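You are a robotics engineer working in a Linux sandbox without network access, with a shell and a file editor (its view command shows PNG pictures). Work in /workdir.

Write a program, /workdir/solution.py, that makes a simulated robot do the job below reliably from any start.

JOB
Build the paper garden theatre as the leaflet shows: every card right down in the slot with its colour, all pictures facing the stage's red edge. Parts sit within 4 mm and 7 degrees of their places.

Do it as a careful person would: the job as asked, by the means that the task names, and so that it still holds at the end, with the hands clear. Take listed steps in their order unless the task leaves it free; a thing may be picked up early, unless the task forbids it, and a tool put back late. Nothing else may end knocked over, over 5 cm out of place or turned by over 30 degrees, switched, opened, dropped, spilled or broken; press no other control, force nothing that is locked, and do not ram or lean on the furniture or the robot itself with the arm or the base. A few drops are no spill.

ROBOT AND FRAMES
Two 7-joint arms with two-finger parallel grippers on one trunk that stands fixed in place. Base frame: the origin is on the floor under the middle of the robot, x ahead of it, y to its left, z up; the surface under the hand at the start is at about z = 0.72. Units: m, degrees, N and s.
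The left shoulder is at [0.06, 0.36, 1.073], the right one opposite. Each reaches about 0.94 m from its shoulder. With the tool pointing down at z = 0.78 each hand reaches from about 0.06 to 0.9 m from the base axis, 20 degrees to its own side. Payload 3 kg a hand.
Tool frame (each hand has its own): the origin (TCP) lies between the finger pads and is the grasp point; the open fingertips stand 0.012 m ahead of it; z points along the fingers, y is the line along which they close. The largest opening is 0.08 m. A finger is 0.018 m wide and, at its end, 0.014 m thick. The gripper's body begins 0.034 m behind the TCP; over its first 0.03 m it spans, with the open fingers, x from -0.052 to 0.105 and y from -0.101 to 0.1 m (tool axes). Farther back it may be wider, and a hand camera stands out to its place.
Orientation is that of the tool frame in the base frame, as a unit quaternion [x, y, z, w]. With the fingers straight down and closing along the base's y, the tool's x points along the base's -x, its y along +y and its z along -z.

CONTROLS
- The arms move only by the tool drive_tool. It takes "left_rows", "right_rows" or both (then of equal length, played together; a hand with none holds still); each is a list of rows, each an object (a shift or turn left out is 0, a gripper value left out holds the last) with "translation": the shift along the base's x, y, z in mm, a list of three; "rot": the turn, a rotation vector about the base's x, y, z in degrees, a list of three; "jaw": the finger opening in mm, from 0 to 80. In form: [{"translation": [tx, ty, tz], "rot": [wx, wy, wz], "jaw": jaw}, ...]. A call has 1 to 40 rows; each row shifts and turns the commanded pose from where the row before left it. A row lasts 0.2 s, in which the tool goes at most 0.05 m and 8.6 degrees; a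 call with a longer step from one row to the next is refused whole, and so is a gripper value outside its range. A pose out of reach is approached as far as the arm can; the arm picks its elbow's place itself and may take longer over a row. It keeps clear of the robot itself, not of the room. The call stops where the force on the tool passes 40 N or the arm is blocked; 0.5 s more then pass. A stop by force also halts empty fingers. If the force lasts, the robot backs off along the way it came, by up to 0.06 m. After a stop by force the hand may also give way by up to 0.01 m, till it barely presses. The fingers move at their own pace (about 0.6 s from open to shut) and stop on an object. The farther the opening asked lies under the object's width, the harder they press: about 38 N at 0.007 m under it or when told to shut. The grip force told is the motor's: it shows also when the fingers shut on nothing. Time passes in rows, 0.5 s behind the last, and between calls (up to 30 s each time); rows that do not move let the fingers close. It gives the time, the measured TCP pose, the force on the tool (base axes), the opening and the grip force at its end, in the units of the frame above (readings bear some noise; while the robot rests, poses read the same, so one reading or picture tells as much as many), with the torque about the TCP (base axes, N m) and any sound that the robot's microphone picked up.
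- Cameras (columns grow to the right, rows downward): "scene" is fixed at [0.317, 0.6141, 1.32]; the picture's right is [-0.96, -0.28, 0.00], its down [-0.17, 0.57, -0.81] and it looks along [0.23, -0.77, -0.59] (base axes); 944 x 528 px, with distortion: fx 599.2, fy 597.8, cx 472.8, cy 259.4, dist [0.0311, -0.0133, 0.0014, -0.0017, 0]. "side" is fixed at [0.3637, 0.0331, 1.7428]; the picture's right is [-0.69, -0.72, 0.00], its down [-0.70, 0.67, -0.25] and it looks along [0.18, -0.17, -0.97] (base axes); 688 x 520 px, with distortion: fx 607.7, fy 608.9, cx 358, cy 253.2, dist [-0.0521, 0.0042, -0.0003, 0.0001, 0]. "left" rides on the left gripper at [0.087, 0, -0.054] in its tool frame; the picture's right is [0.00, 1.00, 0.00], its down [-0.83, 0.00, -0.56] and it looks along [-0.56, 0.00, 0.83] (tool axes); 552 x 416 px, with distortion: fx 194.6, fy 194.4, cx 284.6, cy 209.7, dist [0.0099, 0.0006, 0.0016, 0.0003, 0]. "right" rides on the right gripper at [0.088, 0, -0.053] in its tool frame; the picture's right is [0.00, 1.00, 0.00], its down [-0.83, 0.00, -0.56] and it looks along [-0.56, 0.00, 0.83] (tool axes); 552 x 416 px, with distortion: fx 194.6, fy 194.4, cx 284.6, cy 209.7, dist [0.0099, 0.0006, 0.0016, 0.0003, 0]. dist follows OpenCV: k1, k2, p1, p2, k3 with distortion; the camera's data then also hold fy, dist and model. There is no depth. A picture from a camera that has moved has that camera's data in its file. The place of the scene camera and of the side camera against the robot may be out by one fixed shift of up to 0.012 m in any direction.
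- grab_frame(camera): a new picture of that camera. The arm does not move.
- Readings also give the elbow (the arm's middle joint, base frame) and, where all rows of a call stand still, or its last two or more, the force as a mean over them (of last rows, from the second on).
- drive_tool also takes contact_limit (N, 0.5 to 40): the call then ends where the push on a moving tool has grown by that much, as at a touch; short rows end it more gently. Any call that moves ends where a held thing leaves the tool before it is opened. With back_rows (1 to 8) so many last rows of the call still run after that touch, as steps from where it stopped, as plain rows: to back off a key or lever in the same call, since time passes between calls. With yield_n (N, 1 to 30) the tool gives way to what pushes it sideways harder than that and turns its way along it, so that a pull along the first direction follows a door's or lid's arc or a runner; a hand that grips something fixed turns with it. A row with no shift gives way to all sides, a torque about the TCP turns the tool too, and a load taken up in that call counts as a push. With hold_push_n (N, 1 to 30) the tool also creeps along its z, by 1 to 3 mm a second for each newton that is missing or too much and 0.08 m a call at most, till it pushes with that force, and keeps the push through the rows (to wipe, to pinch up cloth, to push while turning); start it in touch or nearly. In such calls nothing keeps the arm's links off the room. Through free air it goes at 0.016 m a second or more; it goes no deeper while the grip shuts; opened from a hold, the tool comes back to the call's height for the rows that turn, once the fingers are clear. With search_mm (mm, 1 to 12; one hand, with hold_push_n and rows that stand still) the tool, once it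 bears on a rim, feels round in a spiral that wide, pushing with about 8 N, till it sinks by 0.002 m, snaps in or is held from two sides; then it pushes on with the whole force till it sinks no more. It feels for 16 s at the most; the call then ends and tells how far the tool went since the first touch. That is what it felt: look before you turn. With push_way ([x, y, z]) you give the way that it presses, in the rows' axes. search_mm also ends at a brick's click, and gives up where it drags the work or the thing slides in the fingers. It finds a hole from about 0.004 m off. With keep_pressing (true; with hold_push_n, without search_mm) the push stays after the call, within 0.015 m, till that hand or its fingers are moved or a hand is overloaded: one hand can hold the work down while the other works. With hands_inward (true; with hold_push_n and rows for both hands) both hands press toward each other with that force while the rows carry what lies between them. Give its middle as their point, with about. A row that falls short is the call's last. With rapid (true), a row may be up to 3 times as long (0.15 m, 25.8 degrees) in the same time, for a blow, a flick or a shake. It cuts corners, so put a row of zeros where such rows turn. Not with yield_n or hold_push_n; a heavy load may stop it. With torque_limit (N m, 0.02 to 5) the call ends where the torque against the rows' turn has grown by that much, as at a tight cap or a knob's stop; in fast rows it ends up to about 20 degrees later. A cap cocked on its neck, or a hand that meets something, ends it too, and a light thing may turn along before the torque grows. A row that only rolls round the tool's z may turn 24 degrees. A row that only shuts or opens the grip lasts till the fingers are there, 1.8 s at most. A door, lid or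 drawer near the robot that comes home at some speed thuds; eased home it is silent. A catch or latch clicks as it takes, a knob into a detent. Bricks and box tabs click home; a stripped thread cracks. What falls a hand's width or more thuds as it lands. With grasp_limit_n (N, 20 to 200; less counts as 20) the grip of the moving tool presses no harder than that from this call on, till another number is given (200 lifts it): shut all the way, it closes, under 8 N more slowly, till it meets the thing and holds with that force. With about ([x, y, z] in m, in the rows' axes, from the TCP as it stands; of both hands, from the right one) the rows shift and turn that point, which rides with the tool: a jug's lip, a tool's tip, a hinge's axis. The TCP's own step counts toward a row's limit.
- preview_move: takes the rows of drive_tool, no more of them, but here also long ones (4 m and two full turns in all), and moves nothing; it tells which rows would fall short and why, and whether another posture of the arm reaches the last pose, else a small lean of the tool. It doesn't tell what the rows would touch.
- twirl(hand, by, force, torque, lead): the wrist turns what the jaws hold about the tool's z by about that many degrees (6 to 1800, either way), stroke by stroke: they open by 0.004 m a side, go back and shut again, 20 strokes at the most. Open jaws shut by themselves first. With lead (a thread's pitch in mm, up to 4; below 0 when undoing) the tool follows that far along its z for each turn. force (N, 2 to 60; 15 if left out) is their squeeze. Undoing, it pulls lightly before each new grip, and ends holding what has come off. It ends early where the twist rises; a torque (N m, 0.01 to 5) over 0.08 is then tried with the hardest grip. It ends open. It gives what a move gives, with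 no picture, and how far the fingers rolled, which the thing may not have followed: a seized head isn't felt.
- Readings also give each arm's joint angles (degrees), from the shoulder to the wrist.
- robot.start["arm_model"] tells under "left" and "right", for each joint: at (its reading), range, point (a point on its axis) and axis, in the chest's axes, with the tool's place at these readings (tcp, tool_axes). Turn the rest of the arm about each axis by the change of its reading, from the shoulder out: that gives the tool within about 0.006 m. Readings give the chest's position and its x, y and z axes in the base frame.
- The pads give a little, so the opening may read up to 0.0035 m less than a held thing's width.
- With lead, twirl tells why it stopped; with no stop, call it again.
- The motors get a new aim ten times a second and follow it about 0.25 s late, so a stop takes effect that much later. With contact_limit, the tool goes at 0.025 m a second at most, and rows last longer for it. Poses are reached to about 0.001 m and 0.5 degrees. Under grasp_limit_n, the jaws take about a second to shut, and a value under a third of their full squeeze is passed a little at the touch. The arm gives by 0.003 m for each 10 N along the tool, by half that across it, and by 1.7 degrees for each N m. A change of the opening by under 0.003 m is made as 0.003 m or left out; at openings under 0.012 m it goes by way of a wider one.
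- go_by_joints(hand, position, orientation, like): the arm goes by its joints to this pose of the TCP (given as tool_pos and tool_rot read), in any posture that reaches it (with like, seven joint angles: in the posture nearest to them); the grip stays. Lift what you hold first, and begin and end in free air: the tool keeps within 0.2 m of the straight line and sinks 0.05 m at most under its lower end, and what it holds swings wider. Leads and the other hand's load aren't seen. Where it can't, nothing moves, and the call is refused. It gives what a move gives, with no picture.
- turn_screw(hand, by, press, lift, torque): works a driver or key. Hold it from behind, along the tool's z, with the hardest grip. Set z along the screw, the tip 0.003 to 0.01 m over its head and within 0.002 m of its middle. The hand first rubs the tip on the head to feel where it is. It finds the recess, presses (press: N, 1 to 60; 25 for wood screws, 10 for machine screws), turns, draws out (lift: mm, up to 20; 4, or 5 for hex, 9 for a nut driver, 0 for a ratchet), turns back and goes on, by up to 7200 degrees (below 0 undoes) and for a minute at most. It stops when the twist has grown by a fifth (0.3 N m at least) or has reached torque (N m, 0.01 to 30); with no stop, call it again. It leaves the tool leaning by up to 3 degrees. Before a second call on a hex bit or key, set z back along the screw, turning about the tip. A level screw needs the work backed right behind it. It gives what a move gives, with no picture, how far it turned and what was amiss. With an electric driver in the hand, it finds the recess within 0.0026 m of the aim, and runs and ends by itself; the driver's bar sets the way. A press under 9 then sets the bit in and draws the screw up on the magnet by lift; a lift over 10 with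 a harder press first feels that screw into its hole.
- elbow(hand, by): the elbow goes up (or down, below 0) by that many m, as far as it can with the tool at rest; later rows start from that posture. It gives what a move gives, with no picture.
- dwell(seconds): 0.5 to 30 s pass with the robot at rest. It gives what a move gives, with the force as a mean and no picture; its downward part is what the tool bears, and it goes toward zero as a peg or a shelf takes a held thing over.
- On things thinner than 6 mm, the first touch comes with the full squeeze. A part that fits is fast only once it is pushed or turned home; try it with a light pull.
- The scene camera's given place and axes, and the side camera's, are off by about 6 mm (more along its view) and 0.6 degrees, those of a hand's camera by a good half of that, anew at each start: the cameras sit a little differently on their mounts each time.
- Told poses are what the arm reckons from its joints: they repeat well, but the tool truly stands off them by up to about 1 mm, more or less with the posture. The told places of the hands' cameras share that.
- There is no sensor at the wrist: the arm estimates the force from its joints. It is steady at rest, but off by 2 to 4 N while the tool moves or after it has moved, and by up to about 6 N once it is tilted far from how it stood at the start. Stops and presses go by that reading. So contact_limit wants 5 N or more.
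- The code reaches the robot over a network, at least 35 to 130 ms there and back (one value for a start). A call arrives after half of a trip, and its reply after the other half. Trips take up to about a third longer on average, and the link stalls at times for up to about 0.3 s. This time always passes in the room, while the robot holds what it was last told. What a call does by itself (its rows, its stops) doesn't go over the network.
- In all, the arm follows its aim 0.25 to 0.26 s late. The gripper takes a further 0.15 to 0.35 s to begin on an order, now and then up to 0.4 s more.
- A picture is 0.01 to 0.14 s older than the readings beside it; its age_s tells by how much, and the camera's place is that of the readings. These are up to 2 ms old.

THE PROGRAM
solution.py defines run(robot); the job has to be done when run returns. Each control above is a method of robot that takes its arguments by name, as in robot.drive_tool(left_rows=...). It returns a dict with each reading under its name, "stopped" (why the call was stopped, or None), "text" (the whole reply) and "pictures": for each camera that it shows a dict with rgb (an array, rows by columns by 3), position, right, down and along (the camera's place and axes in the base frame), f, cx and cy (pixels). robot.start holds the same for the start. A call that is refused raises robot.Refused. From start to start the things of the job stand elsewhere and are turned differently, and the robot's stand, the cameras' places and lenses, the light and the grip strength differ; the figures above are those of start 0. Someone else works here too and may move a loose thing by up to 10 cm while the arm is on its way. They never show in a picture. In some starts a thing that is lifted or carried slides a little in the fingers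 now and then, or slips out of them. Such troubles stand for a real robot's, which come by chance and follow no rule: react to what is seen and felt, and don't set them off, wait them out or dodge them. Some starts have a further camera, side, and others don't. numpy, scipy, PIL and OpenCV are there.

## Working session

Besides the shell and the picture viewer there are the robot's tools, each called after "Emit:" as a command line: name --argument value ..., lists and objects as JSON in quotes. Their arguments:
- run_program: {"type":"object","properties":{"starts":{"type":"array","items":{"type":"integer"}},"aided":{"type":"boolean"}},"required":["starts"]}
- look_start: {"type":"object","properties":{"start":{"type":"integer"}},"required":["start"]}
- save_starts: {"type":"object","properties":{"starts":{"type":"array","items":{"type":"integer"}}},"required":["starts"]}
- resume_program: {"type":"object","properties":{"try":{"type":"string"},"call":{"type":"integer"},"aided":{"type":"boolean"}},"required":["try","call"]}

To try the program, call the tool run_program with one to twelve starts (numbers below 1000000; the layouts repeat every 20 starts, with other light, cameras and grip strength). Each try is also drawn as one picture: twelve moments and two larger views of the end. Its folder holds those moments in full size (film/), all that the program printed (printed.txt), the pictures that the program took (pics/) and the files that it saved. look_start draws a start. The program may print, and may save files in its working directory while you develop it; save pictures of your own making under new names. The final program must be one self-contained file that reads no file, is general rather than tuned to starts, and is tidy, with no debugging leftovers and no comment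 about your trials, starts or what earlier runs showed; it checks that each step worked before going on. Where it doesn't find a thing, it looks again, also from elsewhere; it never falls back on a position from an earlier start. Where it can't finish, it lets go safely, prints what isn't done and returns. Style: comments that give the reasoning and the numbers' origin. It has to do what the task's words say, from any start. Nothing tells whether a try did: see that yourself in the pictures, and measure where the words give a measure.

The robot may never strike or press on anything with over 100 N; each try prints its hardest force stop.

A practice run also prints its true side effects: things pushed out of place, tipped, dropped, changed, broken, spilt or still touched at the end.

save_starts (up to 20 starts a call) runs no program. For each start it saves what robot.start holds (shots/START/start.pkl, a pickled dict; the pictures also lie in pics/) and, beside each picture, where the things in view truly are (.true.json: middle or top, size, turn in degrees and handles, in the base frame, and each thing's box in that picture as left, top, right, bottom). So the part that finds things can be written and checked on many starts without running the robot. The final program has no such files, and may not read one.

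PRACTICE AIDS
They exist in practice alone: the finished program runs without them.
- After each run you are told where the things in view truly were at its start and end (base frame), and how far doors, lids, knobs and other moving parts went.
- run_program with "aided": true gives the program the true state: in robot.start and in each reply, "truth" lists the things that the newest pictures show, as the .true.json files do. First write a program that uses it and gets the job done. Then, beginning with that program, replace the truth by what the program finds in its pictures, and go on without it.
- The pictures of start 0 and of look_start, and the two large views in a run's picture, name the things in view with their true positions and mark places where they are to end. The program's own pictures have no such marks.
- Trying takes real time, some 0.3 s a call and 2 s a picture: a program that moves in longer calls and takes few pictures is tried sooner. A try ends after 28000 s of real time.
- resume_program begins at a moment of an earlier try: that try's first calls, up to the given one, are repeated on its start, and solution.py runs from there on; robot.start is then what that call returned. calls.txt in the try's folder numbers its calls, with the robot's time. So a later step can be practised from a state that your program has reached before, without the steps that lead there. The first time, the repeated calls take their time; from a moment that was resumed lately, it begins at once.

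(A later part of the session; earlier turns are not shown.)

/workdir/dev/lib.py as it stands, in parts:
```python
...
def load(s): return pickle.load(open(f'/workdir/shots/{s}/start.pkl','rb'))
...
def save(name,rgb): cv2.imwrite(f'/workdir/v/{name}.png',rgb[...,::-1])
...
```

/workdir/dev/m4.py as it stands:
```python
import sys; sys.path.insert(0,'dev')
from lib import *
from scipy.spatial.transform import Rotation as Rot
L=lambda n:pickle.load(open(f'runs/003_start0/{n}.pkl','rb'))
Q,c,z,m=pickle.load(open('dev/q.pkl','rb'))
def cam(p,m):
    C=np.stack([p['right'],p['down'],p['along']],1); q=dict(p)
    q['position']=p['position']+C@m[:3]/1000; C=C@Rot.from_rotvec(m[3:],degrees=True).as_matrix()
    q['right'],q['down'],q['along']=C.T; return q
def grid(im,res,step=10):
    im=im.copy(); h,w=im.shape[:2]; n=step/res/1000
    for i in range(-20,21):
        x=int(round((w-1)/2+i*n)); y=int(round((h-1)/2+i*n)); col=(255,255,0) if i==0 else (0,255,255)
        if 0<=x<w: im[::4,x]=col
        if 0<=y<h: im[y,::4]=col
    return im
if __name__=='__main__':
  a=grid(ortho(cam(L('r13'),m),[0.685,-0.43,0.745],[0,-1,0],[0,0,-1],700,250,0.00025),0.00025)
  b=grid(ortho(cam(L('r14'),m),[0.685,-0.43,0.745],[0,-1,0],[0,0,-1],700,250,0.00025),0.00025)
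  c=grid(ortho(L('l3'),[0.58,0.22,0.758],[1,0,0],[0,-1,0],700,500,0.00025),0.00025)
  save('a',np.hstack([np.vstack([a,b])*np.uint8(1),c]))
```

```bash
cd /workdir; ls; ls dev runs; cat dev/base.py; cat dev/e3.py; cat dev/lib.py; cat dev/kin.py
```

```text
dev
pics
runs
shots
solution.py
start0
v
dev:
M0.pkl
base.py
cal0.py
e1.py
e2.py
e3.py
kin.py
lib.py
m1.py
m2.py
m3.py
m4.py
m5.py
m6.py
q.pkl

runs:
002_start14
003_start0
004_start0
005_start0
005_start10
005_start11
005_start12
005_start14
005_start16
005_start17
005_start19
005_start4
005_start5
005_start7
005_start8
import numpy as np, cv2, pickle
from scipy.spatial.transform import Rotation as Rot
np.set_printoptions(precision=4,suppress=True,linewidth=200)
DOWN=Rot.from_quat([0,1,0,0])
def ori(yaw=0,pitch=0):
    # pitch>0: fingers lean away from the camera side
    return Rot.from_euler('z',yaw,degrees=True)*Rot.from_euler('y',-pitch,degrees=True)*DOWN
class B:
    def __init__(s,robot): s.r=robot; s.last=robot.start; s.n=0; s.log=[]
    def pose(s,h): return np.array(s.last[h+'_tool_pos']),Rot.from_quat(s.last[h+'_tool_rot'])
    def drive(s,h,rows,**k):
        s.last=s.r.drive_tool(**{h+'_rows':rows},**k); return s.last
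    def move(s,h,p,R=None,jaw=None,step=0.04,still=0,**k):
        p0,R0=s.pose(h); R=R0 if R is None else R
        d=np.array(p)-p0; w=(R*R0.inv()).as_rotvec(degrees=True)
        n=int(max(1,np.ceil(np.linalg.norm(d)/step),np.ceil(np.linalg.norm(w)/8)))
        row={'translation':(d*1000/n).tolist(),'rot':(w/n).tolist()}
        if jaw is not None: row['jaw']=jaw
        r=s.drive(h,[row]*n+[{}]*still,**k)
        p1,R1=s.pose(h)
        print(h,'to',np.array(p),'err',(p1-p)*1000,(R1*R.inv()).as_rotvec(degrees=True),'F',r[h+'_wrist_force'],'w',r[h+'_grip_width'],r['stopped'],'t',r['clock'],list(r.get('pictures',{})))
        return r
    def grab(s,c,name):
        r=s.r.grab_frame(camera=c); p=dict(r['pictures'][c]); 
        for k in r:
            if k.startswith(c+'_'): p[k[len(c)+1:]]=r[k]
        p['truth']=r.get('truth')
        pickle.dump(p,open(name+'.pkl','wb')); return p
import builtins
def tr(b,name,near):
    T=[t for t in (b.last.get('truth') or []) if name in t['name']]
    if not T: return None
    return min(T,key=lambda t:np.linalg.norm(np.array(t['centre'])-near))
def mv(b,h,p,R,step=0.03,still=0,jaw=None,**k):
    p0,R0=b.pose(h); d=np.array(p)-p0; w=(R*R0.inv()).as_rotvec(degrees=True)
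    n=int(max(1,np.ceil(np.linalg.norm(d)/step),np.ceil(np.linalg.norm(w)/8)))
    row={'translation':(d*1000/n).tolist(),'rot':(w/n).tolist()}
    if jaw is not None: row['jaw']=jaw
    return b.drive(h,[row]*n+[{}]*still,**k)
def job(b,h,name,src,dst,R,clear,depth):
    def rel(tag):
        p,_=b.pose(h); t=tr(b,name,p); r=b.last
        print(f"{name} {tag} t={r['clock']} p={p*1000} rel={(np.array(t['centre'])-p)*1000 if t else None} {t and (t['yaw'],t['tilt'],t['foot_top_z'])} w={r[h+'_grip_width']} {(r['stopped'] or '')[:70]} {r.get('sound') or ''}")
        return r[h+'_grip_width']<0.001
    src=np.array(src); dst=np.array(dst)
    mv(b,h,src+[0,0,0.075],R,step=0.045,jaw=16); mv(b,h,src,R)
    b.drive(h,[{'jaw':0}]); rel('grip')
    for tag,p in (('lift',src+[0,0,clear]),('over',[dst[0],dst[1],src[2]+clear]),('hover',dst+[0,0,0.024]),('near',dst+[0,0,0.019])):
        mv(b,h,p,R)
        if rel(tag):
            b.drive(h,[{}]*3); print('DROP',[ (t['name'],t['centre'],t['yaw'],t['tilt'],t['foot_top_z']) for t in b.last['truth'] if t['tilt']>10]); p,_=b.pose(h); mv(b,h,p+[0,0,0.05],R); return
    p,_=b.pose(h)
    b.drive(h,[{'translation':[(dst[0]-p[0])*1000,(dst[1]-p[1])*1000,-2]}]+[{'translation':[0,0,-2]}]*10,contact_limit=6); rel('in')
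    p,_=b.pose(h)
    if p[2]>dst[2]+0.009:
        print('MISS'); mv(b,h,p+[0,0,clear],R); mv(b,h,[0.36,0.45 if h=='left' else -0.6,0.85],R); b.drive(h,[{'jaw':12}]); return
    b.drive(h,[{'jaw':12}]); mv(b,h,p+[0,0,0.06],R); rel('left')
def run(robot):
    b=B(robot); np.set_printoptions(precision=1)
    o=np.array(tr(b,'rose',0)['centre'])-[0.465,-0.26,0.756]; o[2]=0
    S=np.array([0.610,-0.12,0.0])+o
    mv(b,'left',[0.5,0.35,1.05],ori(0))
    small=[('bird',(0.54,-0.328,0.781),(45,-17)),('tree',(0.615,-0.26,0.789),(45,16)),('butterfly',(0.54,-0.396,0.787),(15,-26)),('lupin',(0.465,-0.464,0.789),(15,27)),('tulip',(0.465,-0.328,0.787),(-15,-36)),('daisy',(0.465,-0.396,0.788),(-15,36)),('rose',(0.465,-0.26,0.787),(-45,-41)),('gate',(0.615,-0.328,0.772),(-45,0)),('can',(0.54,-0.464,0.767),(-78,-50)),('toadstool',(0.54,-0.26,0.773),(-78,45))]
    for n,s,d in small:
        z=max(s[2]-0.012,0.759)
        job(b,'right',n,o+[s[0],s[1],z],S+[d[0]/1000,d[1]/1000,z+0.004],ori(90),0.08,0)
    mv(b,'right',[0.5,-0.4,1.0],ori(90))
    for n,x,d in (('backdrop',0.692,60),('arch',0.518,30),('arch',0.634,0),('arch',0.46,-30),('arch',0.576,-60)):
        job(b,'left',n,o+[x,0.08,0.829],S+[d/1000,0,0.833],ori(-90),0.125,0)
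import pickle, json, numpy as np, cv2, glob
def load(s): return pickle.load(open(f'/workdir/shots/{s}/start.pkl','rb'))
def truth(s):
    out=[]
    for f in glob.glob(f'/workdir/shots/{s}/pics/*.true.json'):
        for t in json.load(open(f))['things']:
            if not any(t['name']==o['name'] and t['centre']==o['centre'] for o in out): out.append(t)
    return out
def save(name,rgb): cv2.imwrite(f'/workdir/v/{name}.png',rgb[...,::-1])
def project(p,P):
    P=np.asarray(P,float); d=P-np.asarray(p['position'])
    x=d@np.asarray(p['right']); y=d@np.asarray(p['down']); z=d@np.asarray(p['along'])
    x=x/z;y=y/z; k1,k2,p1,p2,k3=p['dist']; r2=x*x+y*y
    f=1+k1*r2+k2*r2*r2+k3*r2**3
    xd=x*f+2*p1*x*y+p2*(r2+2*x*x); yd=y*f+p1*(r2+2*y*y)+2*p2*x*y
    return np.stack([p['f']*xd+p['cx'],p['fy']*yd+p['cy']],-1)
def ortho(p,o,u,v,w,h,res):
    # o: centre, u: image right, v: image down
    a=(np.arange(w)-(w-1)/2)*res; b=(np.arange(h)-(h-1)/2)*res
    P=np.asarray(o)+a[None,:,None]*np.asarray(u)+b[:,None,None]*np.asarray(v)
    uv=project(p,P).astype(np.float32)
    return cv2.remap(p['rgb'],uv[...,0],uv[...,1],cv2.INTER_CUBIC)
def loadpic(f):
    p=json.load(open(f[:-4]+'.json')); p['rgb']=cv2.imread(f)[...,::-1].copy()
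    for k in ('position','right','down','along','dist'): p[k]=np.array(p[k],float)
    return p
def ray(p,uv):
    K=np.array([[p['f'],0,p['cx']],[0,p['fy'],p['cy']],[0,0,1]])
    n=cv2.undistortPoints(np.array(uv,float).reshape(-1,1,2),K,np.asarray(p['dist'],float)).reshape(-1,2)
    d=n[:,:1]*np.asarray(p['right'])+n[:,1:]*np.asarray(p['down'])+np.asarray(p['along'])
    return d/np.linalg.norm(d,axis=1,keepdims=True)
def tri(obs):
    A=np.zeros((3,3));b=np.zeros(3)
    for p,uv in obs:
        d=ray(p,uv)[0]; M=np.eye(3)-np.outer(d,d); A+=M; b+=M@np.asarray(p['position'])
    return np.linalg.solve(A,b)
def onplane(p,uv,n,c):
    d=ray(p,uv); o=np.asarray(p['position']); n=np.asarray(n,float)
    return o+d*((c-o@n)/(d@n))[:,None]
import sys; sys.path.insert(0,'/workdir/dev')
from lib import *
from base import ori
from scipy.spatial.transform import Rotation as Rot
np.set_printoptions(precision=3,suppress=True,linewidth=200)
d=load(0)
for h in ('left','right'):
    m=d['arm_model'][h]; P=np.array(m['point']); A=np.array(m['axis']); T=np.array(m['tcp']); X=np.array(m['tool_axes'])
    print(h,np.linalg.norm(P[3]-P[1]),np.linalg.norm(P[4]-P[3]),X@(P[5]-T),X@(P[6]-T))
def stretch(h,p,R):
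    S=np.array([0.06,0.36 if h=='left' else -0.36,1.073]); z=R.apply([0,0,1]); F=np.array(p)-0.207*z-S
    a=F@z; r=np.linalg.norm(F-a*z); return np.hypot(a,r-0.088)
if __name__=='__main__':
    print(stretch('right',[0.9306,-0.1804,0.9798],ori(-13.9,30)),stretch('right',[0.8995,-0.3109,0.9798],ori(-13.9,30)),stretch('right',[0.9298,-0.1773,0.979],ori(-13.9,30)),stretch('left',[0.846,0.308,0.78],ori(0,0)))
    lay=sorted({(0,0),(.15,.1),(.1,-.1),(.15,-.05),(.05,.05),(.05,0),(.05,-.05),(-.05,0),(.05,-.1),(0,.1),(0,-.1),(.15,.05),(.15,-.1),(.15,0),(.1,.1)})
    for dx,dy in lay:
        o=f'{dx:5} {dy:5} '
        for h,sg in (('left',1),('right',-1)):
            for off,lean in ((0,0),(0.04,0),(0.04,20),(0.045,35)):
                R=ori(-90*sg,lean)
                o+=f" {stretch(h,[0.692+dx,0.08+dy+sg*off,0.83],R):.3f}/{stretch(h,[0.672+dx,-0.12+dy+sg*off,0.83],R):.3f}"
            o+=' |'
        print(o)
    print('combs')
    for dx,dy in lay:
        o=f'{dx:5} {dy:5} '
        for h,sg in (('left',1),('right',-1)):
            for off,lean in ((0,0),(0.0,20),(0.015,35)):
                R=ori(0,lean)
                o+=f" {stretch(h,[0.58+dx-off,0.24+dy,0.75],R):.3f}/{stretch(h,[0.612+dx-off,-0.12+dy-sg*0.057,0.855],R):.3f}"
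            o+=' |'
        print(o,f"sign {stretch('right',[0.685+dx,-0.43+dy,0.75],ori(90,0)):.3f} tree {stretch('right',[0.615+dx,-0.26+dy,0.78],ori(90,0)):.3f} {stretch('right',[0.657+dx,-0.104+dy,0.78],ori(90,0)):.3f} {stretch('right',[0.657+dx,-0.104+dy,0.78],ori(90,15)):.3f} {stretch('right',[0.657+dx,-0.104+dy,0.78],ori(90,25)):.3f}")
```

```bash
cd /workdir; for s in 0 4 5 7 8 10 11 12 14 16 17 19; do echo "== $s"; python3 - <<EOF
import re
L=open('runs/005_start$s/printed.txt').read().splitlines()
cur=None;out=[]
for l in L:
    m=re.match(r'(\w+) (\w+) t=([\d.]+) p=\[(.*?)\] rel=(\[.*?\]|None) (\(.*?\)|None) w=([\d.]+) ?(.*)',l)
    if m:
        n,tag,t,p,rel,yt,w,rest=m.groups()
        if tag=='grip':
            if out: print(' '.join(out))
            out=[n]
            r0=None
        r=[float(x) for x in rel.strip('[]').split()] if rel!='None' else None
        if tag=='grip': r0=r
        if r and r0 and tag not in('left',):
            d=[a-b for a,b in zip(r,r0)]
            if max(abs(x) for x in d)>1.6 or float(w)<0.001: out.append(f"{tag}:({d[0]:.0f},{d[1]:.0f},{d[2]:.0f}){yt} w={w} {rest[:30]}")
    elif l.startswith('DROP') or l.startswith('MISS'): out.append(l[:200])
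print(' '.join(out))
EOF
done 2>&1 | awk 'NF>1 || /==/' | cut -c1-420
```

```text
== 0
tree lift:(1,0,-78)(-90.0, 0, [0.726, 0.789]) w=0.0 stopped in row 3 (right hand): DROP []
arch MISS
== 4
bird over:(-26,-46,-81)(-89.0, 1, [0.726, 0.781]) w=0.0 stopped in row 6 (right hand): DROP []
tree MISS
butterfly over:(4,-9,-104)(-14.0, 85, [0.722, 0.745]) w=0.0 stopped in row 6 (right hand): DROP [('card bird', [0.671, -0.186, 0.727], -104.0, 90, [0.726, 0.729]), ('card butterfly', [0.643, -0.214, 0.733], -14.0, 85, [0.722, 0.745]), ('card clipped tree', [0.326, -0.601, 0.001], -85.0, 90,
== 5
bird MISS
backdrop MISS
arch lift:(2,-0,-1)(-91.0, 2, [0.831, 0.945]) w=0.0016   hover:(2,-2,-1)(-90.0, 2, [0.733, 0.847]) w=0.0016   in:(2,-0,-0)(-90.0, 2, [0.726, 0.839]) w=0.0016 stopped in row 5 (left hand):  MISS
arch grip:(0,0,0)(-80.0, 2, [0.726, 0.839]) w=0.0   lift:(-2,-0,-126)(-80.0, 2, [0.726, 0.839]) w=0.0   DROP [('card bird', [0.364, -0.633, 0.012], -82.0, 80, [-0.008, 0.033]), ('card backdrop', [0.414, 0.343, 0.001], -137.0, 90, [0.0, 0.003]), ('card arch', [0.272, 0.478, 0.001], -90.0, 90, [0.0, 0.003
arch hover:(2,20,12)(-90.0, 23, [0.738, 0.899]) w=0.0016 stopped in row 4 (left hand):  near:(0,21,13)(-90.0, 25, [0.737, 0.9]) w=0.0018   in:(2,21,13)(-90.0, 24, [0.738, 0.9]) w=0.0016 stopped in row 4 (left hand):  MISS
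arch grip:(0,0,0)(-80.0, 0, [0.726, 0.839]) w=0.0   lift:(-1,-0,-124)(-80.0, 0, [0.726, 0.839]) w=0.0   DROP [('card bird', [0.364, -0.633, 0.012], -82.0, 80, [-0.008, 0.033]), ('card clipped tree', [0.622, -0.037, 0.755], -83.0, 83, [0.737, 0.773]), ('card backdrop', [0.414, 0.343, 0.001], -137.0, 90, 
== 7
bird MISS
arch MISS
arch MISS
== 8
toadstool MISS
== 10
gate lift:(-0,-0,-80)(-90.0, 1, [0.726, 0.772]) w=0.0 stopped in row 3 (right hand): DROP []
arch MISS
arch grip:(0,0,0)(-87.0, 0, [0.726, 0.839]) w=0.0   lift:(1,-0,-125)(-87.0, 0, [0.726, 0.839]) w=0.0   DROP [('card arch', [0.357, 0.1, 0.057], 90.0, 180, [0.0, 0.113])]
arch grip:(0,0,0)(-87.0, 2, [0.726, 0.839]) w=0.0   lift:(2,0,-125)(-87.0, 2, [0.726, 0.839]) w=0.0   DROP [('card arch', [0.357, 0.1, 0.057], 90.0, 180, [0.0, 0.113])]
== 11
bird lift:(0,-0,-4)(-90.0, 1, [0.802, 0.857]) w=0.0031   over:(-28,-81,-94)(-79.0, 80, [0.718, 0.759]) w=0.0 stopped in row 7 (right hand): DROP [('card bird', [0.601, -0.163, 0.738], -94.0, 80, [0.718, 0.759])]
backdrop MISS
arch grip:(0,0,0)(-89.0, 2, [0.726, 0.839]) w=0.0   lift:(7,-1,-104)(-89.0, 0, [0.726, 0.839]) w=0.0   DROP [('card bird', [0.594, -0.162, 0.738], -88.0, 80, [0.718, 0.759]), ('card backdrop', [0.275, 0.251, 0.001], 0.0, 90, [0.0, 0.003])]
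arch grip:(0,0,0)(-89.0, 7, [0.726, 0.838]) w=0.0 stopped in row 1 (left hand):  lift:(6,1,-1)(-90.0, 1, [0.833, 0.946]) w=0.0   DROP [('card bird', [0.596, -0.161, 0.738], -89.0, 80, [0.718, 0.759]), ('card backdrop', [0.275, 0.251, 0.001], 0.0, 90, [0.0, 0.003])]
arch grip:(0,0,0)(-90.0, 90, [0.839, 0.842]) w=0.0   lift:(6,-1,-99)(-90.0, 90, [0.839, 0.842]) w=0.0   DROP [('card bird', [0.596, -0.161, 0.738], -89.0, 80, [0.718, 0.759]), ('card backdrop', [0.275, 0.251, 0.001], 0.0, 90, [0.0, 0.003]), ('card arch', [0.5, 0.183, 0.84], -90.0, 90, [0.839, 0.842])]
arch grip:(0,0,0)(-89.0, 5, [0.726, 0.839]) w=0.0   lift:(-70,0,-45)(-90.0, 90, [0.839, 0.842]) w=0.0   DROP [('card bird', [0.596, -0.161, 0.738], -89.0, 80, [0.718, 0.759]), ('card backdrop', [0.275, 0.251, 0.001], 0.0, 90, [0.0, 0.003]), ('card arch', [0.5, 0.183, 0.84], -90.0, 90, [0.839, 0.842])]
== 12
rose MISS
== 14
backdrop lift:(-1,1,-79)(-90.0, 0, [0.726, 0.839]) w=0.0 stopped in row 4 (left hand):  DROP []
== 16
== 17
butterfly over:(-18,-58,-81)(-89.0, 5, [0.725, 0.789]) w=0.0 stopped in row 7 (right hand): DROP []
daisy MISS
gate lift:(-1,2,-81)(-90.0, 3, [0.725, 0.773]) w=0.0 stopped in row 3 (right hand): DROP [('card daisy', [0.33, -0.646, 0.001], -23.0, 90, [0.0, 0.003])]
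arch lift:(-1,-1,-78)(-90.0, 2, [0.726, 0.839]) w=0.0 stopped in row 4 (left hand):  DROP [('card daisy', [0.33, -0.646, 0.001], -23.0, 90, [0.0, 0.003])]
== 19
backdrop MISS
arch grip:(0,0,0)(-89.0, 2, [0.726, 0.839]) w=0.0   lift:(7,0,-99)(-89.0, 2, [0.726, 0.839]) w=0.0   DROP [('card backdrop', [0.538, 0.115, 0.841], -144.0, 90, [0.839, 0.842])]
arch lift:(2,0,-0)(-90.0, 1, [0.852, 0.965]) w=0.0031   MISS
arch over:(2,-0,-1)(-90.0, 1, [0.85, 0.964]) w=0.0031   MISS
arch in:(2,0,-0)(-90.0, 0, [0.743, 0.856]) w=0.0031 stopped in row 7 (left hand):  MISS
```

View /workdir/start0/pics/000_scene.png

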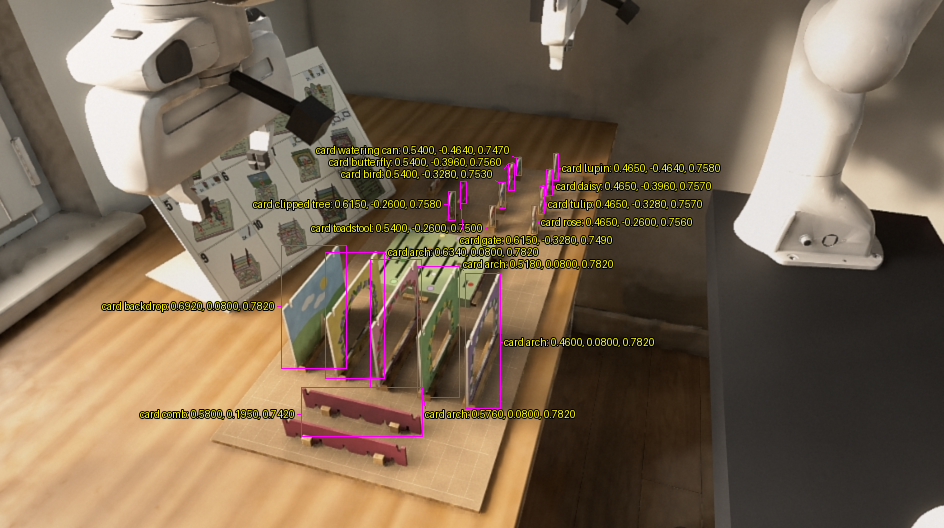

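```bash
cd /workdir; grep -n -E "^(bird|butterfly|DROP)" runs/005_start4/printed.txt | cut -c1-330; echo; grep -n -E "^(butterfly|DROP)" runs/005_start17/printed.txt | cut -c1-330; echo;  grep -n -E "^(backdrop)" runs/005_start14/printed.txt | cut -c1-400; ls runs/005_start4 runs/005_start4/film; tail -30 runs/005_start17/printed.txt | cut -c1-300; head -20 runs/005_start4/calls.txt
```

```text
1:bird grip t=7.5 p=[ 590.2 -277.5  769. ] rel=[ -0.2  -0.5 -15. ] (-90.0, 0, [0.727, 0.781]) w=0.003  
2:bird lift t=8.6 p=[ 589.3 -279.1  848.7] rel=[ -0.3   0.1 -15.7] (-90.0, 1, [0.806, 0.861]) w=0.003  
3:bird over t=10.3 p=[ 670.3 -144.2  849.4] rel=[-26.3 -46.8 -96.4] (-89.0, 1, [0.726, 0.781]) w=0.0 stopped in row 6 (right hand): the held thing left the tool; the comma 
4:DROP []
12:butterfly grip t=36.6 p=[ 590.2 -345.   774.9] rel=[ -0.2  -1.  -17.9] (-90.0, 0, [0.726, 0.787]) w=0.003  
13:butterfly lift t=37.8 p=[ 589.8 -345.9  855.8] rel=[ -0.8  -1.1 -18.8] (-90.0, 0, [0.807, 0.868]) w=0.003  
14:butterfly over t=39.4 p=[ 638.7 -204.1  854.7] rel=[   4.3   -9.9 -121.7] (-14.0, 85, [0.722, 0.745]) w=0.0 stopped in row 6 (right hand): the held thing left the tool; the comma 
15:DROP [('card bird', [0.671, -0.186, 0.727], -104.0, 90, [0.726, 0.729]), ('card butterfly', [0.643, -0.214, 0.733], -14.0, 85, [0.722, 0.745]), ('card clipped tree', [0.326, -0.601, 0.001], -85.0, 90, [0.0, 0.003])]

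15:butterfly grip t=36.6 p=[ 539.7 -347.3  774.2] rel=[ -0.7   1.3 -17.2] (-90.0, 0, [0.726, 0.787]) w=0.003  
16:butterfly lift t=37.8 p=[ 538.7 -346.1  855.1] rel=[ -0.7   1.1 -18.1] (-90.0, 0, [0.807, 0.868]) w=0.003  
17:butterfly over t=39.8 p=[ 605.1 -155.8  855. ] rel=[-19.1 -56.2 -98. ] (-89.0, 5, [0.725, 0.789]) w=0.0 stopped in row 7 (right hand): the held thing left the tool; the comma 
18:DROP []
49:DROP [('card daisy', [0.33, -0.646, 0.001], -23.0, 90, [0.0, 0.003])]
73:DROP [('card daisy', [0.33, -0.646, 0.001], -23.0, 90, [0.0, 0.003])]

71:backdrop grip t=166.1 p=[641.1 180.4 829. ] rel=[  0.9  -0.4 -46. ] (-90.0, 0, [0.726, 0.839]) w=0.0029  
72:backdrop lift t=167.5 p=[642.2 180.2 906.7] rel=[  -0.2    0.8 -124.7] (-90.0, 0, [0.726, 0.839]) w=0.0 stopped in row 4 (left hand): the held thing left the tool; the comman 
runs/005_start4:
calls.txt
film
film.png
pics
printed.txt
solution.py

runs/005_start4/film:
00_0s.png
01_15s.png
02_36s.png
03_53s.png
04_69s.png
05_85s.png
06_106s.png
07_127s.png
08_150s.png
09_178s.png
10_210s.png
11_235s.png
backdrop lift t=155.9 p=[692.8 130.  953.8] rel=[  0.2   0.  -46.8] (-90.0, 0, [0.85, 0.964]) w=0.003  
backdrop over t=157.9 p=[668.8 -70.6 954.8] rel=[  0.2  -0.4 -46.8] (-90.0, 1, [0.851, 0.965]) w=0.003  
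backdrop hover t=159.2 p=[670.9 -69.7 856.8] rel=[  0.1  -0.3 -46.8] (-90.0, 0, [0.753, 0.867]) w=0.003  
backdrop near t=160.0 p=[669.9 -70.1 851.8] rel=[  0.1  -0.9 -46.8] (-90.0, 0, [0.748, 0.862]) w=0.003  
backdrop in t=163.1 p=[669.9 -69.8 832.9] rel=[  0.1  -0.2 -46.9] (-90.0, 0, [0.73, 0.843]) w=0.003 stopped in row 11 (left hand): the force on the tool changed by as muc 
backdrop left t=165.4 p=[669.8 -70.3 892. ] rel=[  -0.8    0.3 -106. ] (-90.0, 0, [0.73, 0.843]) w=0.012  
arch grip t=169.5 p=[518.3 130.2 828.6] rel=[ -0.3  -0.2 -45.6] (-90.0, 0, [0.726, 0.839]) w=0.003  
arch lift t=170.8 p=[517.6 130.2 906.3] rel=[  -1.6   -1.2 -123.3] (-90.0, 2, [0.726, 0.839]) w=0.0 stopped in row 4 (left hand): the held thing left the tool; the comman 
DROP [('card daisy', [0.33, -0.646, 0.001], -23.0, 90, [0.0, 0.003])]
arch grip t=176.4 p=[634.2 129.8 829.1] rel=[ -0.2   0.2 -46.1] (-90.0, 0, [0.726, 0.839]) w=0.003  
arch lift t=178.0 p=[634.4 130.2 954. ] rel=[ -0.4  -0.2 -47. ] (-90.0, 0, [0.85, 0.964]) w=0.003  
arch over t=180.0 p=[610.4 -70.4 954.8] rel=[  0.6   0.4 -46.8] (-90.0, 0, [0.852, 0.965]) w=0.003  
arch hover t=181.3 p=[608.9 -70.2 857. ] rel=[  0.1   0.2 -47. ] (-90.0, 0, [0.754, 0.867]) w=0.003  
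arch near t=182.1 p=[610.7 -70.1 852.4] rel=[  0.3   0.1 -46.4] (-90.0, 0, [0.749, 0.862]) w=0.003  
arch in t=184.9 p=[609.6 -69.9 833.2] rel=[  0.4  -0.1 -46.2] (-90.0, 0, [0.73, 0.843]) w=0.003 stopped in row 11 (left hand): the force on the tool changed by as muc 
arch left t=187.3 p=[609.1 -69.3 892.2] rel=[   0.9   -0.7 -106.2] (-90.0, 0, [0.73, 0.843]) w=0.012  
arch grip t=191.4 p=[459.6 130.5 830.3] rel=[  0.4  -0.5 -47.3] (-90.0, 0, [0.726, 0.839]) w=0.003  
arch lift t=193.0 p=[460.6 129.9 954.1] rel=[  0.4   0.1 -48.1] (-90.0, 0, [0.85, 0.963]) w=0.003  
arch over t=195.1 p=[579.8 -70.7 953.8] rel=[  0.2  -0.3 -47.8] (-90.0, 0, [0.85, 0.963]) w=0.003  
arch hover t=196.5 p=[580.4 -69.9 857.3] rel=[ -0.4  -1.1 -47.3] (-90.0, 1, [0.752, 0.867]) w=0.003  
arch near t=197.3 p=[579.8 -70.  852. ] rel=[  0.2   0.  -47. ] (-90.0, 0, [0.748, 0.861]) w=0.003  
arch in t=200.2 p=[579.7 -69.7 834.1] rel=[  0.3  -0.3 -48.1] (-90.0, 0, [0.73, 0.843]) w=0.003 stopped in row 11 (left hand): the force on the tool changed by as muc 
arch left t=202.6 p=[579.2 -70.  893.1] rel=[  -1.2    0.  -106.1] (-90.0, 2, [0.73, 0.843]) w=0.012  
arch grip t=206.6 p=[576.5 130.2 829.5] rel=[ -0.5  -0.2 -46.5] (-90.0, 0, [0.726, 0.839]) w=0.003  
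arch lift t=208.1 p=[575.2 130.  954.2] rel=[ -0.2   0.  -47.2] (-90.0, 0, [0.85, 0.964]) w=0.003  
arch over t=210.1 p=[551.  -70.4 954.2] rel=[  0.   -0.6 -47.2] (-90.0, 0, [0.85, 0.964]) w=0.003  
arch hover t=211.5 p=[548.4 -70.  856.7] rel=[  0.6   0.  -46.7] (-90.0, 0, [0.753, 0.866]) w=0.003  
arch near t=212.2 p=[550.9 -69.5 852.3] rel=[  0.1  -0.5 -47.3] (-90.0, 0, [0.749, 0.862]) w=0.003  
arch in t=215.3 p=[549.6 -70.2 833.5] rel=[  0.4   0.2 -46.5] (-90.0, 0, [0.73, 0.843]) w=0.003 stopped in row 11 (left hand): the force on the tool changed by as muc 
arch left t=217.7 p=[549.9 -70.2 892.8] rel=[   0.1    0.2 -105.8] (-90.0, 1, [0.73, 0.843]) w=0.012  
1 2.2 s drive_tool
2 5.2 s drive_tool
3 6.3 s drive_tool
4 7.5 s drive_tool
5 8.6 s drive_tool
6 10.3 s drive_tool
7 11.5 s drive_tool
8 12.6 s drive_tool
9 14.0 s drive_tool
10 15.4 s drive_tool
11 16.5 s drive_tool
12 17.7 s drive_tool
13 19.4 s drive_tool
14 20.4 s drive_tool
15 21.2 s drive_tool
16 23.1 s drive_tool
17 24.2 s drive_tool
18 29.4 s drive_tool
19 30.8 s drive_tool
20 33.7 s drive_tool
```

```bash
cd /workdir; cat dev/cal0.py; cat dev/e2.py; cat dev/m5.py
```

```text
import sys; sys.path.insert(0,'/workdir/dev')
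from lib import *
from scipy.optimize import least_squares
from scipy.spatial.transform import Rotation as Rot
from scipy.ndimage import map_coordinates
np.set_printoptions(precision=2,suppress=True,linewidth=200)
DOTS=np.array([(x,y) for y in (71,-71) for x in (60,30,0,-30,-60)]+[(37,16),(37,-17),(7,27),(7,-26),(-23,36),(-23,-36),(-53,0),(-53,-41),(-86,45),(-86,-50)],float)
RAD=np.array([5.3]*10+[4.2]*10)
def cam(p,m):
    C=np.stack([p['right'],p['down'],p['along']],1); q=dict(p)
    q['position']=p['position']+C@m[:3]/1000; C=C@Rot.from_rotvec(m[3:],degrees=True).as_matrix()
    q['right'],q['down'],q['along']=C.T; return q
def fitdot(p,c,r,z,ws=(3,1.5,1.0)):
    th=np.linspace(0,2*np.pi,32,endpoint=False); N=np.stack([np.cos(th),np.sin(th)],1)
    im=p['rgb'].astype(np.float32)
    for it,w in enumerate(ws):
        s=np.linspace(-w,w,25)
        P=c+N[:,None]*(r+s)[None,:,None]
        uv=project(p,np.concatenate([P,np.full(P.shape[:2]+(1,),z)],-1)/1000).astype(np.float32)
        v=cv2.remap(im,uv[...,0],uv[...,1],cv2.INTER_CUBIC)
        g=np.linalg.norm(np.diff(v,axis=1),axis=-1)**3+1e-9
        e=(g*(s[1:]+s[:-1])/2).sum(1)/g.sum(1)
        A=np.c_[N,np.ones(32)]
        x=least_squares(lambda x:A@x-e,np.zeros(3),loss='cauchy',f_scale=0.3).x
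        c=c+x[:2]; r=r+x[2]
    return c,r,np.std(A@x-e),np.median(g.max(1))**(1/3)
if __name__=='__main__':
  L=lambda n:pickle.load(open(f'runs/004_start0/{n}.pkl','rb'))
  M={}
  for h,names,m in (('right',['hover_bird','done_bird','hover_tree','done_tulip','hover_rose','done_can','hover_toadstool'],np.array([-1.62,4.81,4.02,0.21,0.25,-0.18])),('left',['hover_backdrop60','done_backdrop60','hover_arch30','003l4','003l3'],np.array([-3,0,0,0,0,0.]))):
    P=[L(n) if n[0]!='0' else pickle.load(open(f'runs/003_start0/{n[3:]}.pkl','rb')) for n in names]
    for it in range(3):
        obs=[]
        for i,p in enumerate(P):
            q=cam(p,m)
            for j in range(20):
                c,r,e,g=fitdot(q,DOTS[j]+[610,-120],RAD[j],743)
                if e<0.22 and g>1.5 and abs(r-RAD[j])<0.8: obs.append((i,j,project(q,np.r_[c,743]/1000)))
        def res(x):
            e=x[6:].reshape(-1,6); Q=[cam(cam(p,x[:6]),e[i]) for i,p in enumerate(P)]
            return np.r_[np.ravel([(project(Q[i],np.r_[DOTS[j]+[610,-120],743]/1000)-uv)/0.15 for i,j,uv in obs]),x[:3]/3,x[3:6]/.5,(e/[.3,.3,.3,.05,.05,.05]).ravel()]
        s=least_squares(res,np.r_[m,np.zeros(6*len(P))],loss='cauchy'); m=s.x[:6]
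        print(h,len(obs),m,np.median(np.abs(s.fun[:2*len(obs)]))*.15)
    print(s.x[6:].reshape(-1,6)); M[h]=m
  pickle.dump(M,open('dev/M0.pkl','wb'))
MOUNT=np.array([0.0865,0,-0.053])
def tr(b,name,near):
    T=[t for t in (b.last.get('truth') or []) if name in t['name']]
    if not T: return None
    t=min(T,key=lambda t:np.linalg.norm(np.array(t['centre'])-near)); return t['centre'],t['yaw'],t['tilt'],t['foot_top_z']
def settle(b,h,p,R):
    b.move(h,p,R); return b.move(h,p,R,still=1)
def show(b,h,name,drop,dist,phi):
    sg=1 if h=='right' else -1; w='left' if h=='right' else 'right'
    Z=Rot.from_euler('z',-25*sg,degrees=True)
    Rh=Z*Rot.from_euler('x',45*sg,degrees=True)*ori(0)
    C=np.array([0.47,0.08*sg,0.95]); n=Rh.apply([0,sg,0])
    Rw=Z*ori(90*sg,-45-phi); pw=C+n*dist-Rw.apply(MOUNT)
    p,R=b.pose(h); b.move(h,[p[0],p[1],0.97])
    b.move(h,C-Rh.apply([0,0,drop]),Rh)
    b.move(w,pw+n*0.1+[0,0.05*sg,0],Rw); b.move(w,pw,Rw,still=2)
    q=b.grab(w,'tmp'); q['hold']=(b.last[h+'_tool_pos'],b.last[h+'_tool_rot']); pickle.dump(q,open('show_'+name+'.pkl','wb'))
    print(b.last[w+'_joint angles'],b.last[h+'_joint angles'])
    b.move(w,pw+n*0.08+[0,0.15*sg,0],Rw)
def job(b,h,name,src,dst,yaw,drop,dist,phi,lift,tag=''):
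    print('=====',name)
    R=ori(yaw); src=np.array(src); dst=np.array(dst)
    b.move(h,src+[0,0,0.1],R,jaw=20)
    settle(b,h,src+[0,0,0.025],R); b.move(h,src,R,still=1)
    r=b.drive(h,[{'jaw':0},{},{},{}]); print('grip',r[h+'_grip_width'],r[h+'_gripper_force'],r[h+'_wrist_force'],tr(b,name,src))
    b.grab(h,'grip_'+name+tag)
    r=b.move(h,src+[0,0,0.02],R,step=0.005); print(tr(b,name,src))
    show(b,h,name+tag,drop,dist,phi)
    b.move(h,[dst[0],dst[1],0.98],R)
    settle(b,h,dst+[0,0,lift],R)
    b.grab(h,'hover_'+name+tag); print('hover',tr(b,name,dst))
    r=b.move(h,dst-[0,0,0.004],R,step=0.002,contact_limit=6); print(tr(b,name,dst),r['text'][:200] if 'bird' in name else '',r.get('sound'))
    r=b.drive(h,[{},{},{}]); print(r[h+'_tool_pos'],r[h+'_wrist_force'],r[h+'_wrist_torque'])
    r=b.drive(h,[{'jaw':12},{},{}]); print('open',r[h+'_grip_width'],r[h+'_tool_pos'],r[h+'_wrist_force'],tr(b,name,dst))
    p,_=b.pose(h); b.move(h,p+[0,0,0.06],R); print('left',tr(b,name,dst))
    b.grab(h,'done_'+name+tag)
def run(robot):
    b=B(robot)
    S=np.array([0.612,-0.12,0.0])
    b.move('left',[0.5,0.35,1.05],ori(0))
    small=[('bird',(0.54,-0.328,0.781),(45,-17)),('tree',(0.615,-0.26,0.789),(45,16)),('butterfly',(0.54,-0.396,0.787),(15,-26)),('lupin',(0.465,-0.464,0.789),(15,27)),('tulip',(0.465,-0.328,0.787),(-15,-36)),('daisy',(0.465,-0.396,0.788),(-15,36)),('rose',(0.465,-0.26,0.787),(-45,-41)),('gate',(0.615,-0.328,0.772),(-45,0)),('can',(0.54,-0.464,0.767),(-78,-50)),('toadstool',(0.54,-0.26,0.773),(-78,45))]
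    for n,s,d in small:
        z=s[2]-0.003
        job(b,'right',n,[s[0],s[1],z],S+[d[0]/1000,d[1]/1000,z+0.003],90,0.025,0.105,10,0.02)
    b.move('right',[0.5,-0.35,1.0],ori(0))
    for n,x,d in (('backdrop',0.692,60),('arch',0.518,30),('arch',0.634,0),('arch',0.46,-30),('arch',0.576,-60)):
        job(b,'left',n,[x,0.08,0.835],S+[d/1000,0,0.838],-90,0.052,0.15,15,0.025,str(d))
    for n,y,d in (('comb',0.195,-57),('comb',0.24,57)):
        job(b,'left',n,[0.58,y,0.754],[0.58,y,0.754],0,0.012,0.13,12,0.025,str(d))
    b.move('left',[0.5,0.35,1.05],ori(0))
    job(b,'right','sign',[0.683,-0.41,0.763],[0.683,-0.41,0.763],90,0.018,0.13,12,0.025)
from cal0 import *
from m4 import grid
M=pickle.load(open('dev/M0.pkl','rb'))
L=lambda n:pickle.load(open(f'runs/004_start0/show_{n}.pkl','rb'))
def face(n,h,w,hh,drop,res):
    p=L(n); q=cam(p,M['left' if h=='right' else 'right']); t=np.array(p['hold'][0]); R=Rot.from_quat(p['hold'][1]); sg=1 if h=='right' else -1
    return ortho(q,t+R.apply([0,sg*0.0015,drop]),R.apply([sg,0,0]),R.apply([0,0,1]),int(w/res),int(hh/res),res)
if __name__=='__main__':
  N=['bird','tree','butterfly','lupin','tulip','daisy','rose','can','toadstool']
  I=[grid(face(n,'right',0.046,0.076,0.028,0.000125),0.000125) for n in N]; I.append(I[0]*0)
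  save('a',np.vstack([np.hstack(I[:5]),np.hstack(I[5:])]))
```

```bash
cd /workdir; ls v runs/003_start0 | head -80; python3 - <<'EOF'
import sys; sys.path.insert(0,'dev')
from lib import *
L=lambda n:pickle.load(open(f'runs/003_start0/{n}.pkl','rb'))
ims=[]
for n in ['r0','r2','r4','r6','r8','r10','l0','l2','l4']:
    p=L(n); print(n,np.round(p['position'],3),np.round(p['along'],2),np.round(p['right'],2)); ims.append(p['rgb'])
save('a',np.vstack([np.hstack(ims[i:i+3]) for i in (0,3,6)]))
EOF
```

```text
runs/003_start0:
calls.txt
film
film.png
l0.pkl
l1.pkl
l2.pkl
l3.pkl
l4.pkl
l5.pkl
l6.pkl
l7.pkl
leaf00.pkl
leaf01.pkl
leaf02.pkl
leaf10.pkl
leaf11.pkl
leaf12.pkl
leaf20.pkl
leaf21.pkl
leaf22.pkl
pics
printed.txt
r0.pkl
r1.pkl
r10.pkl
r11.pkl
r12.pkl
r13.pkl
r14.pkl
r2.pkl
r3.pkl
r4.pkl
r5.pkl
r6.pkl
r7.pkl
r8.pkl
r9.pkl
solution.py

v:
a.png
b.png
c.png
m0.png
m1.png
r0 [ 0.494 -0.118  0.903] [ 0.56 -0.   -0.83] [-0.    1.   -0.01]
r2 [ 0.551 -0.129  0.908] [ 0.08  0.   -1.  ] [0. 1. 0.]
r4 [ 0.6   -0.227  0.902] [ 0.    0.56 -0.83] [-1.  0. -0.]
r6 [ 0.601 -0.387  0.902] [ 0.    0.56 -0.83] [-1.  0. -0.]
r8 [ 0.34  -0.289  0.819] [ 0.81  0.   -0.59] [0. 1. 0.]
r10 [ 0.426 -0.428  0.856] [ 0.69 -0.   -0.72] [-0.  1. -0.]
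l0 [0.581 0.367 0.953] [ 0.   -0.56 -0.83] [ 1. -0.  0.]
l2 [0.58  0.367 0.781] [ 0.01 -0.86 -0.51] [1.   0.01 0.  ]
l4 [0.582 0.188 0.953] [-0.01 -0.56 -0.83] [ 1.   -0.01 -0.  ]
```

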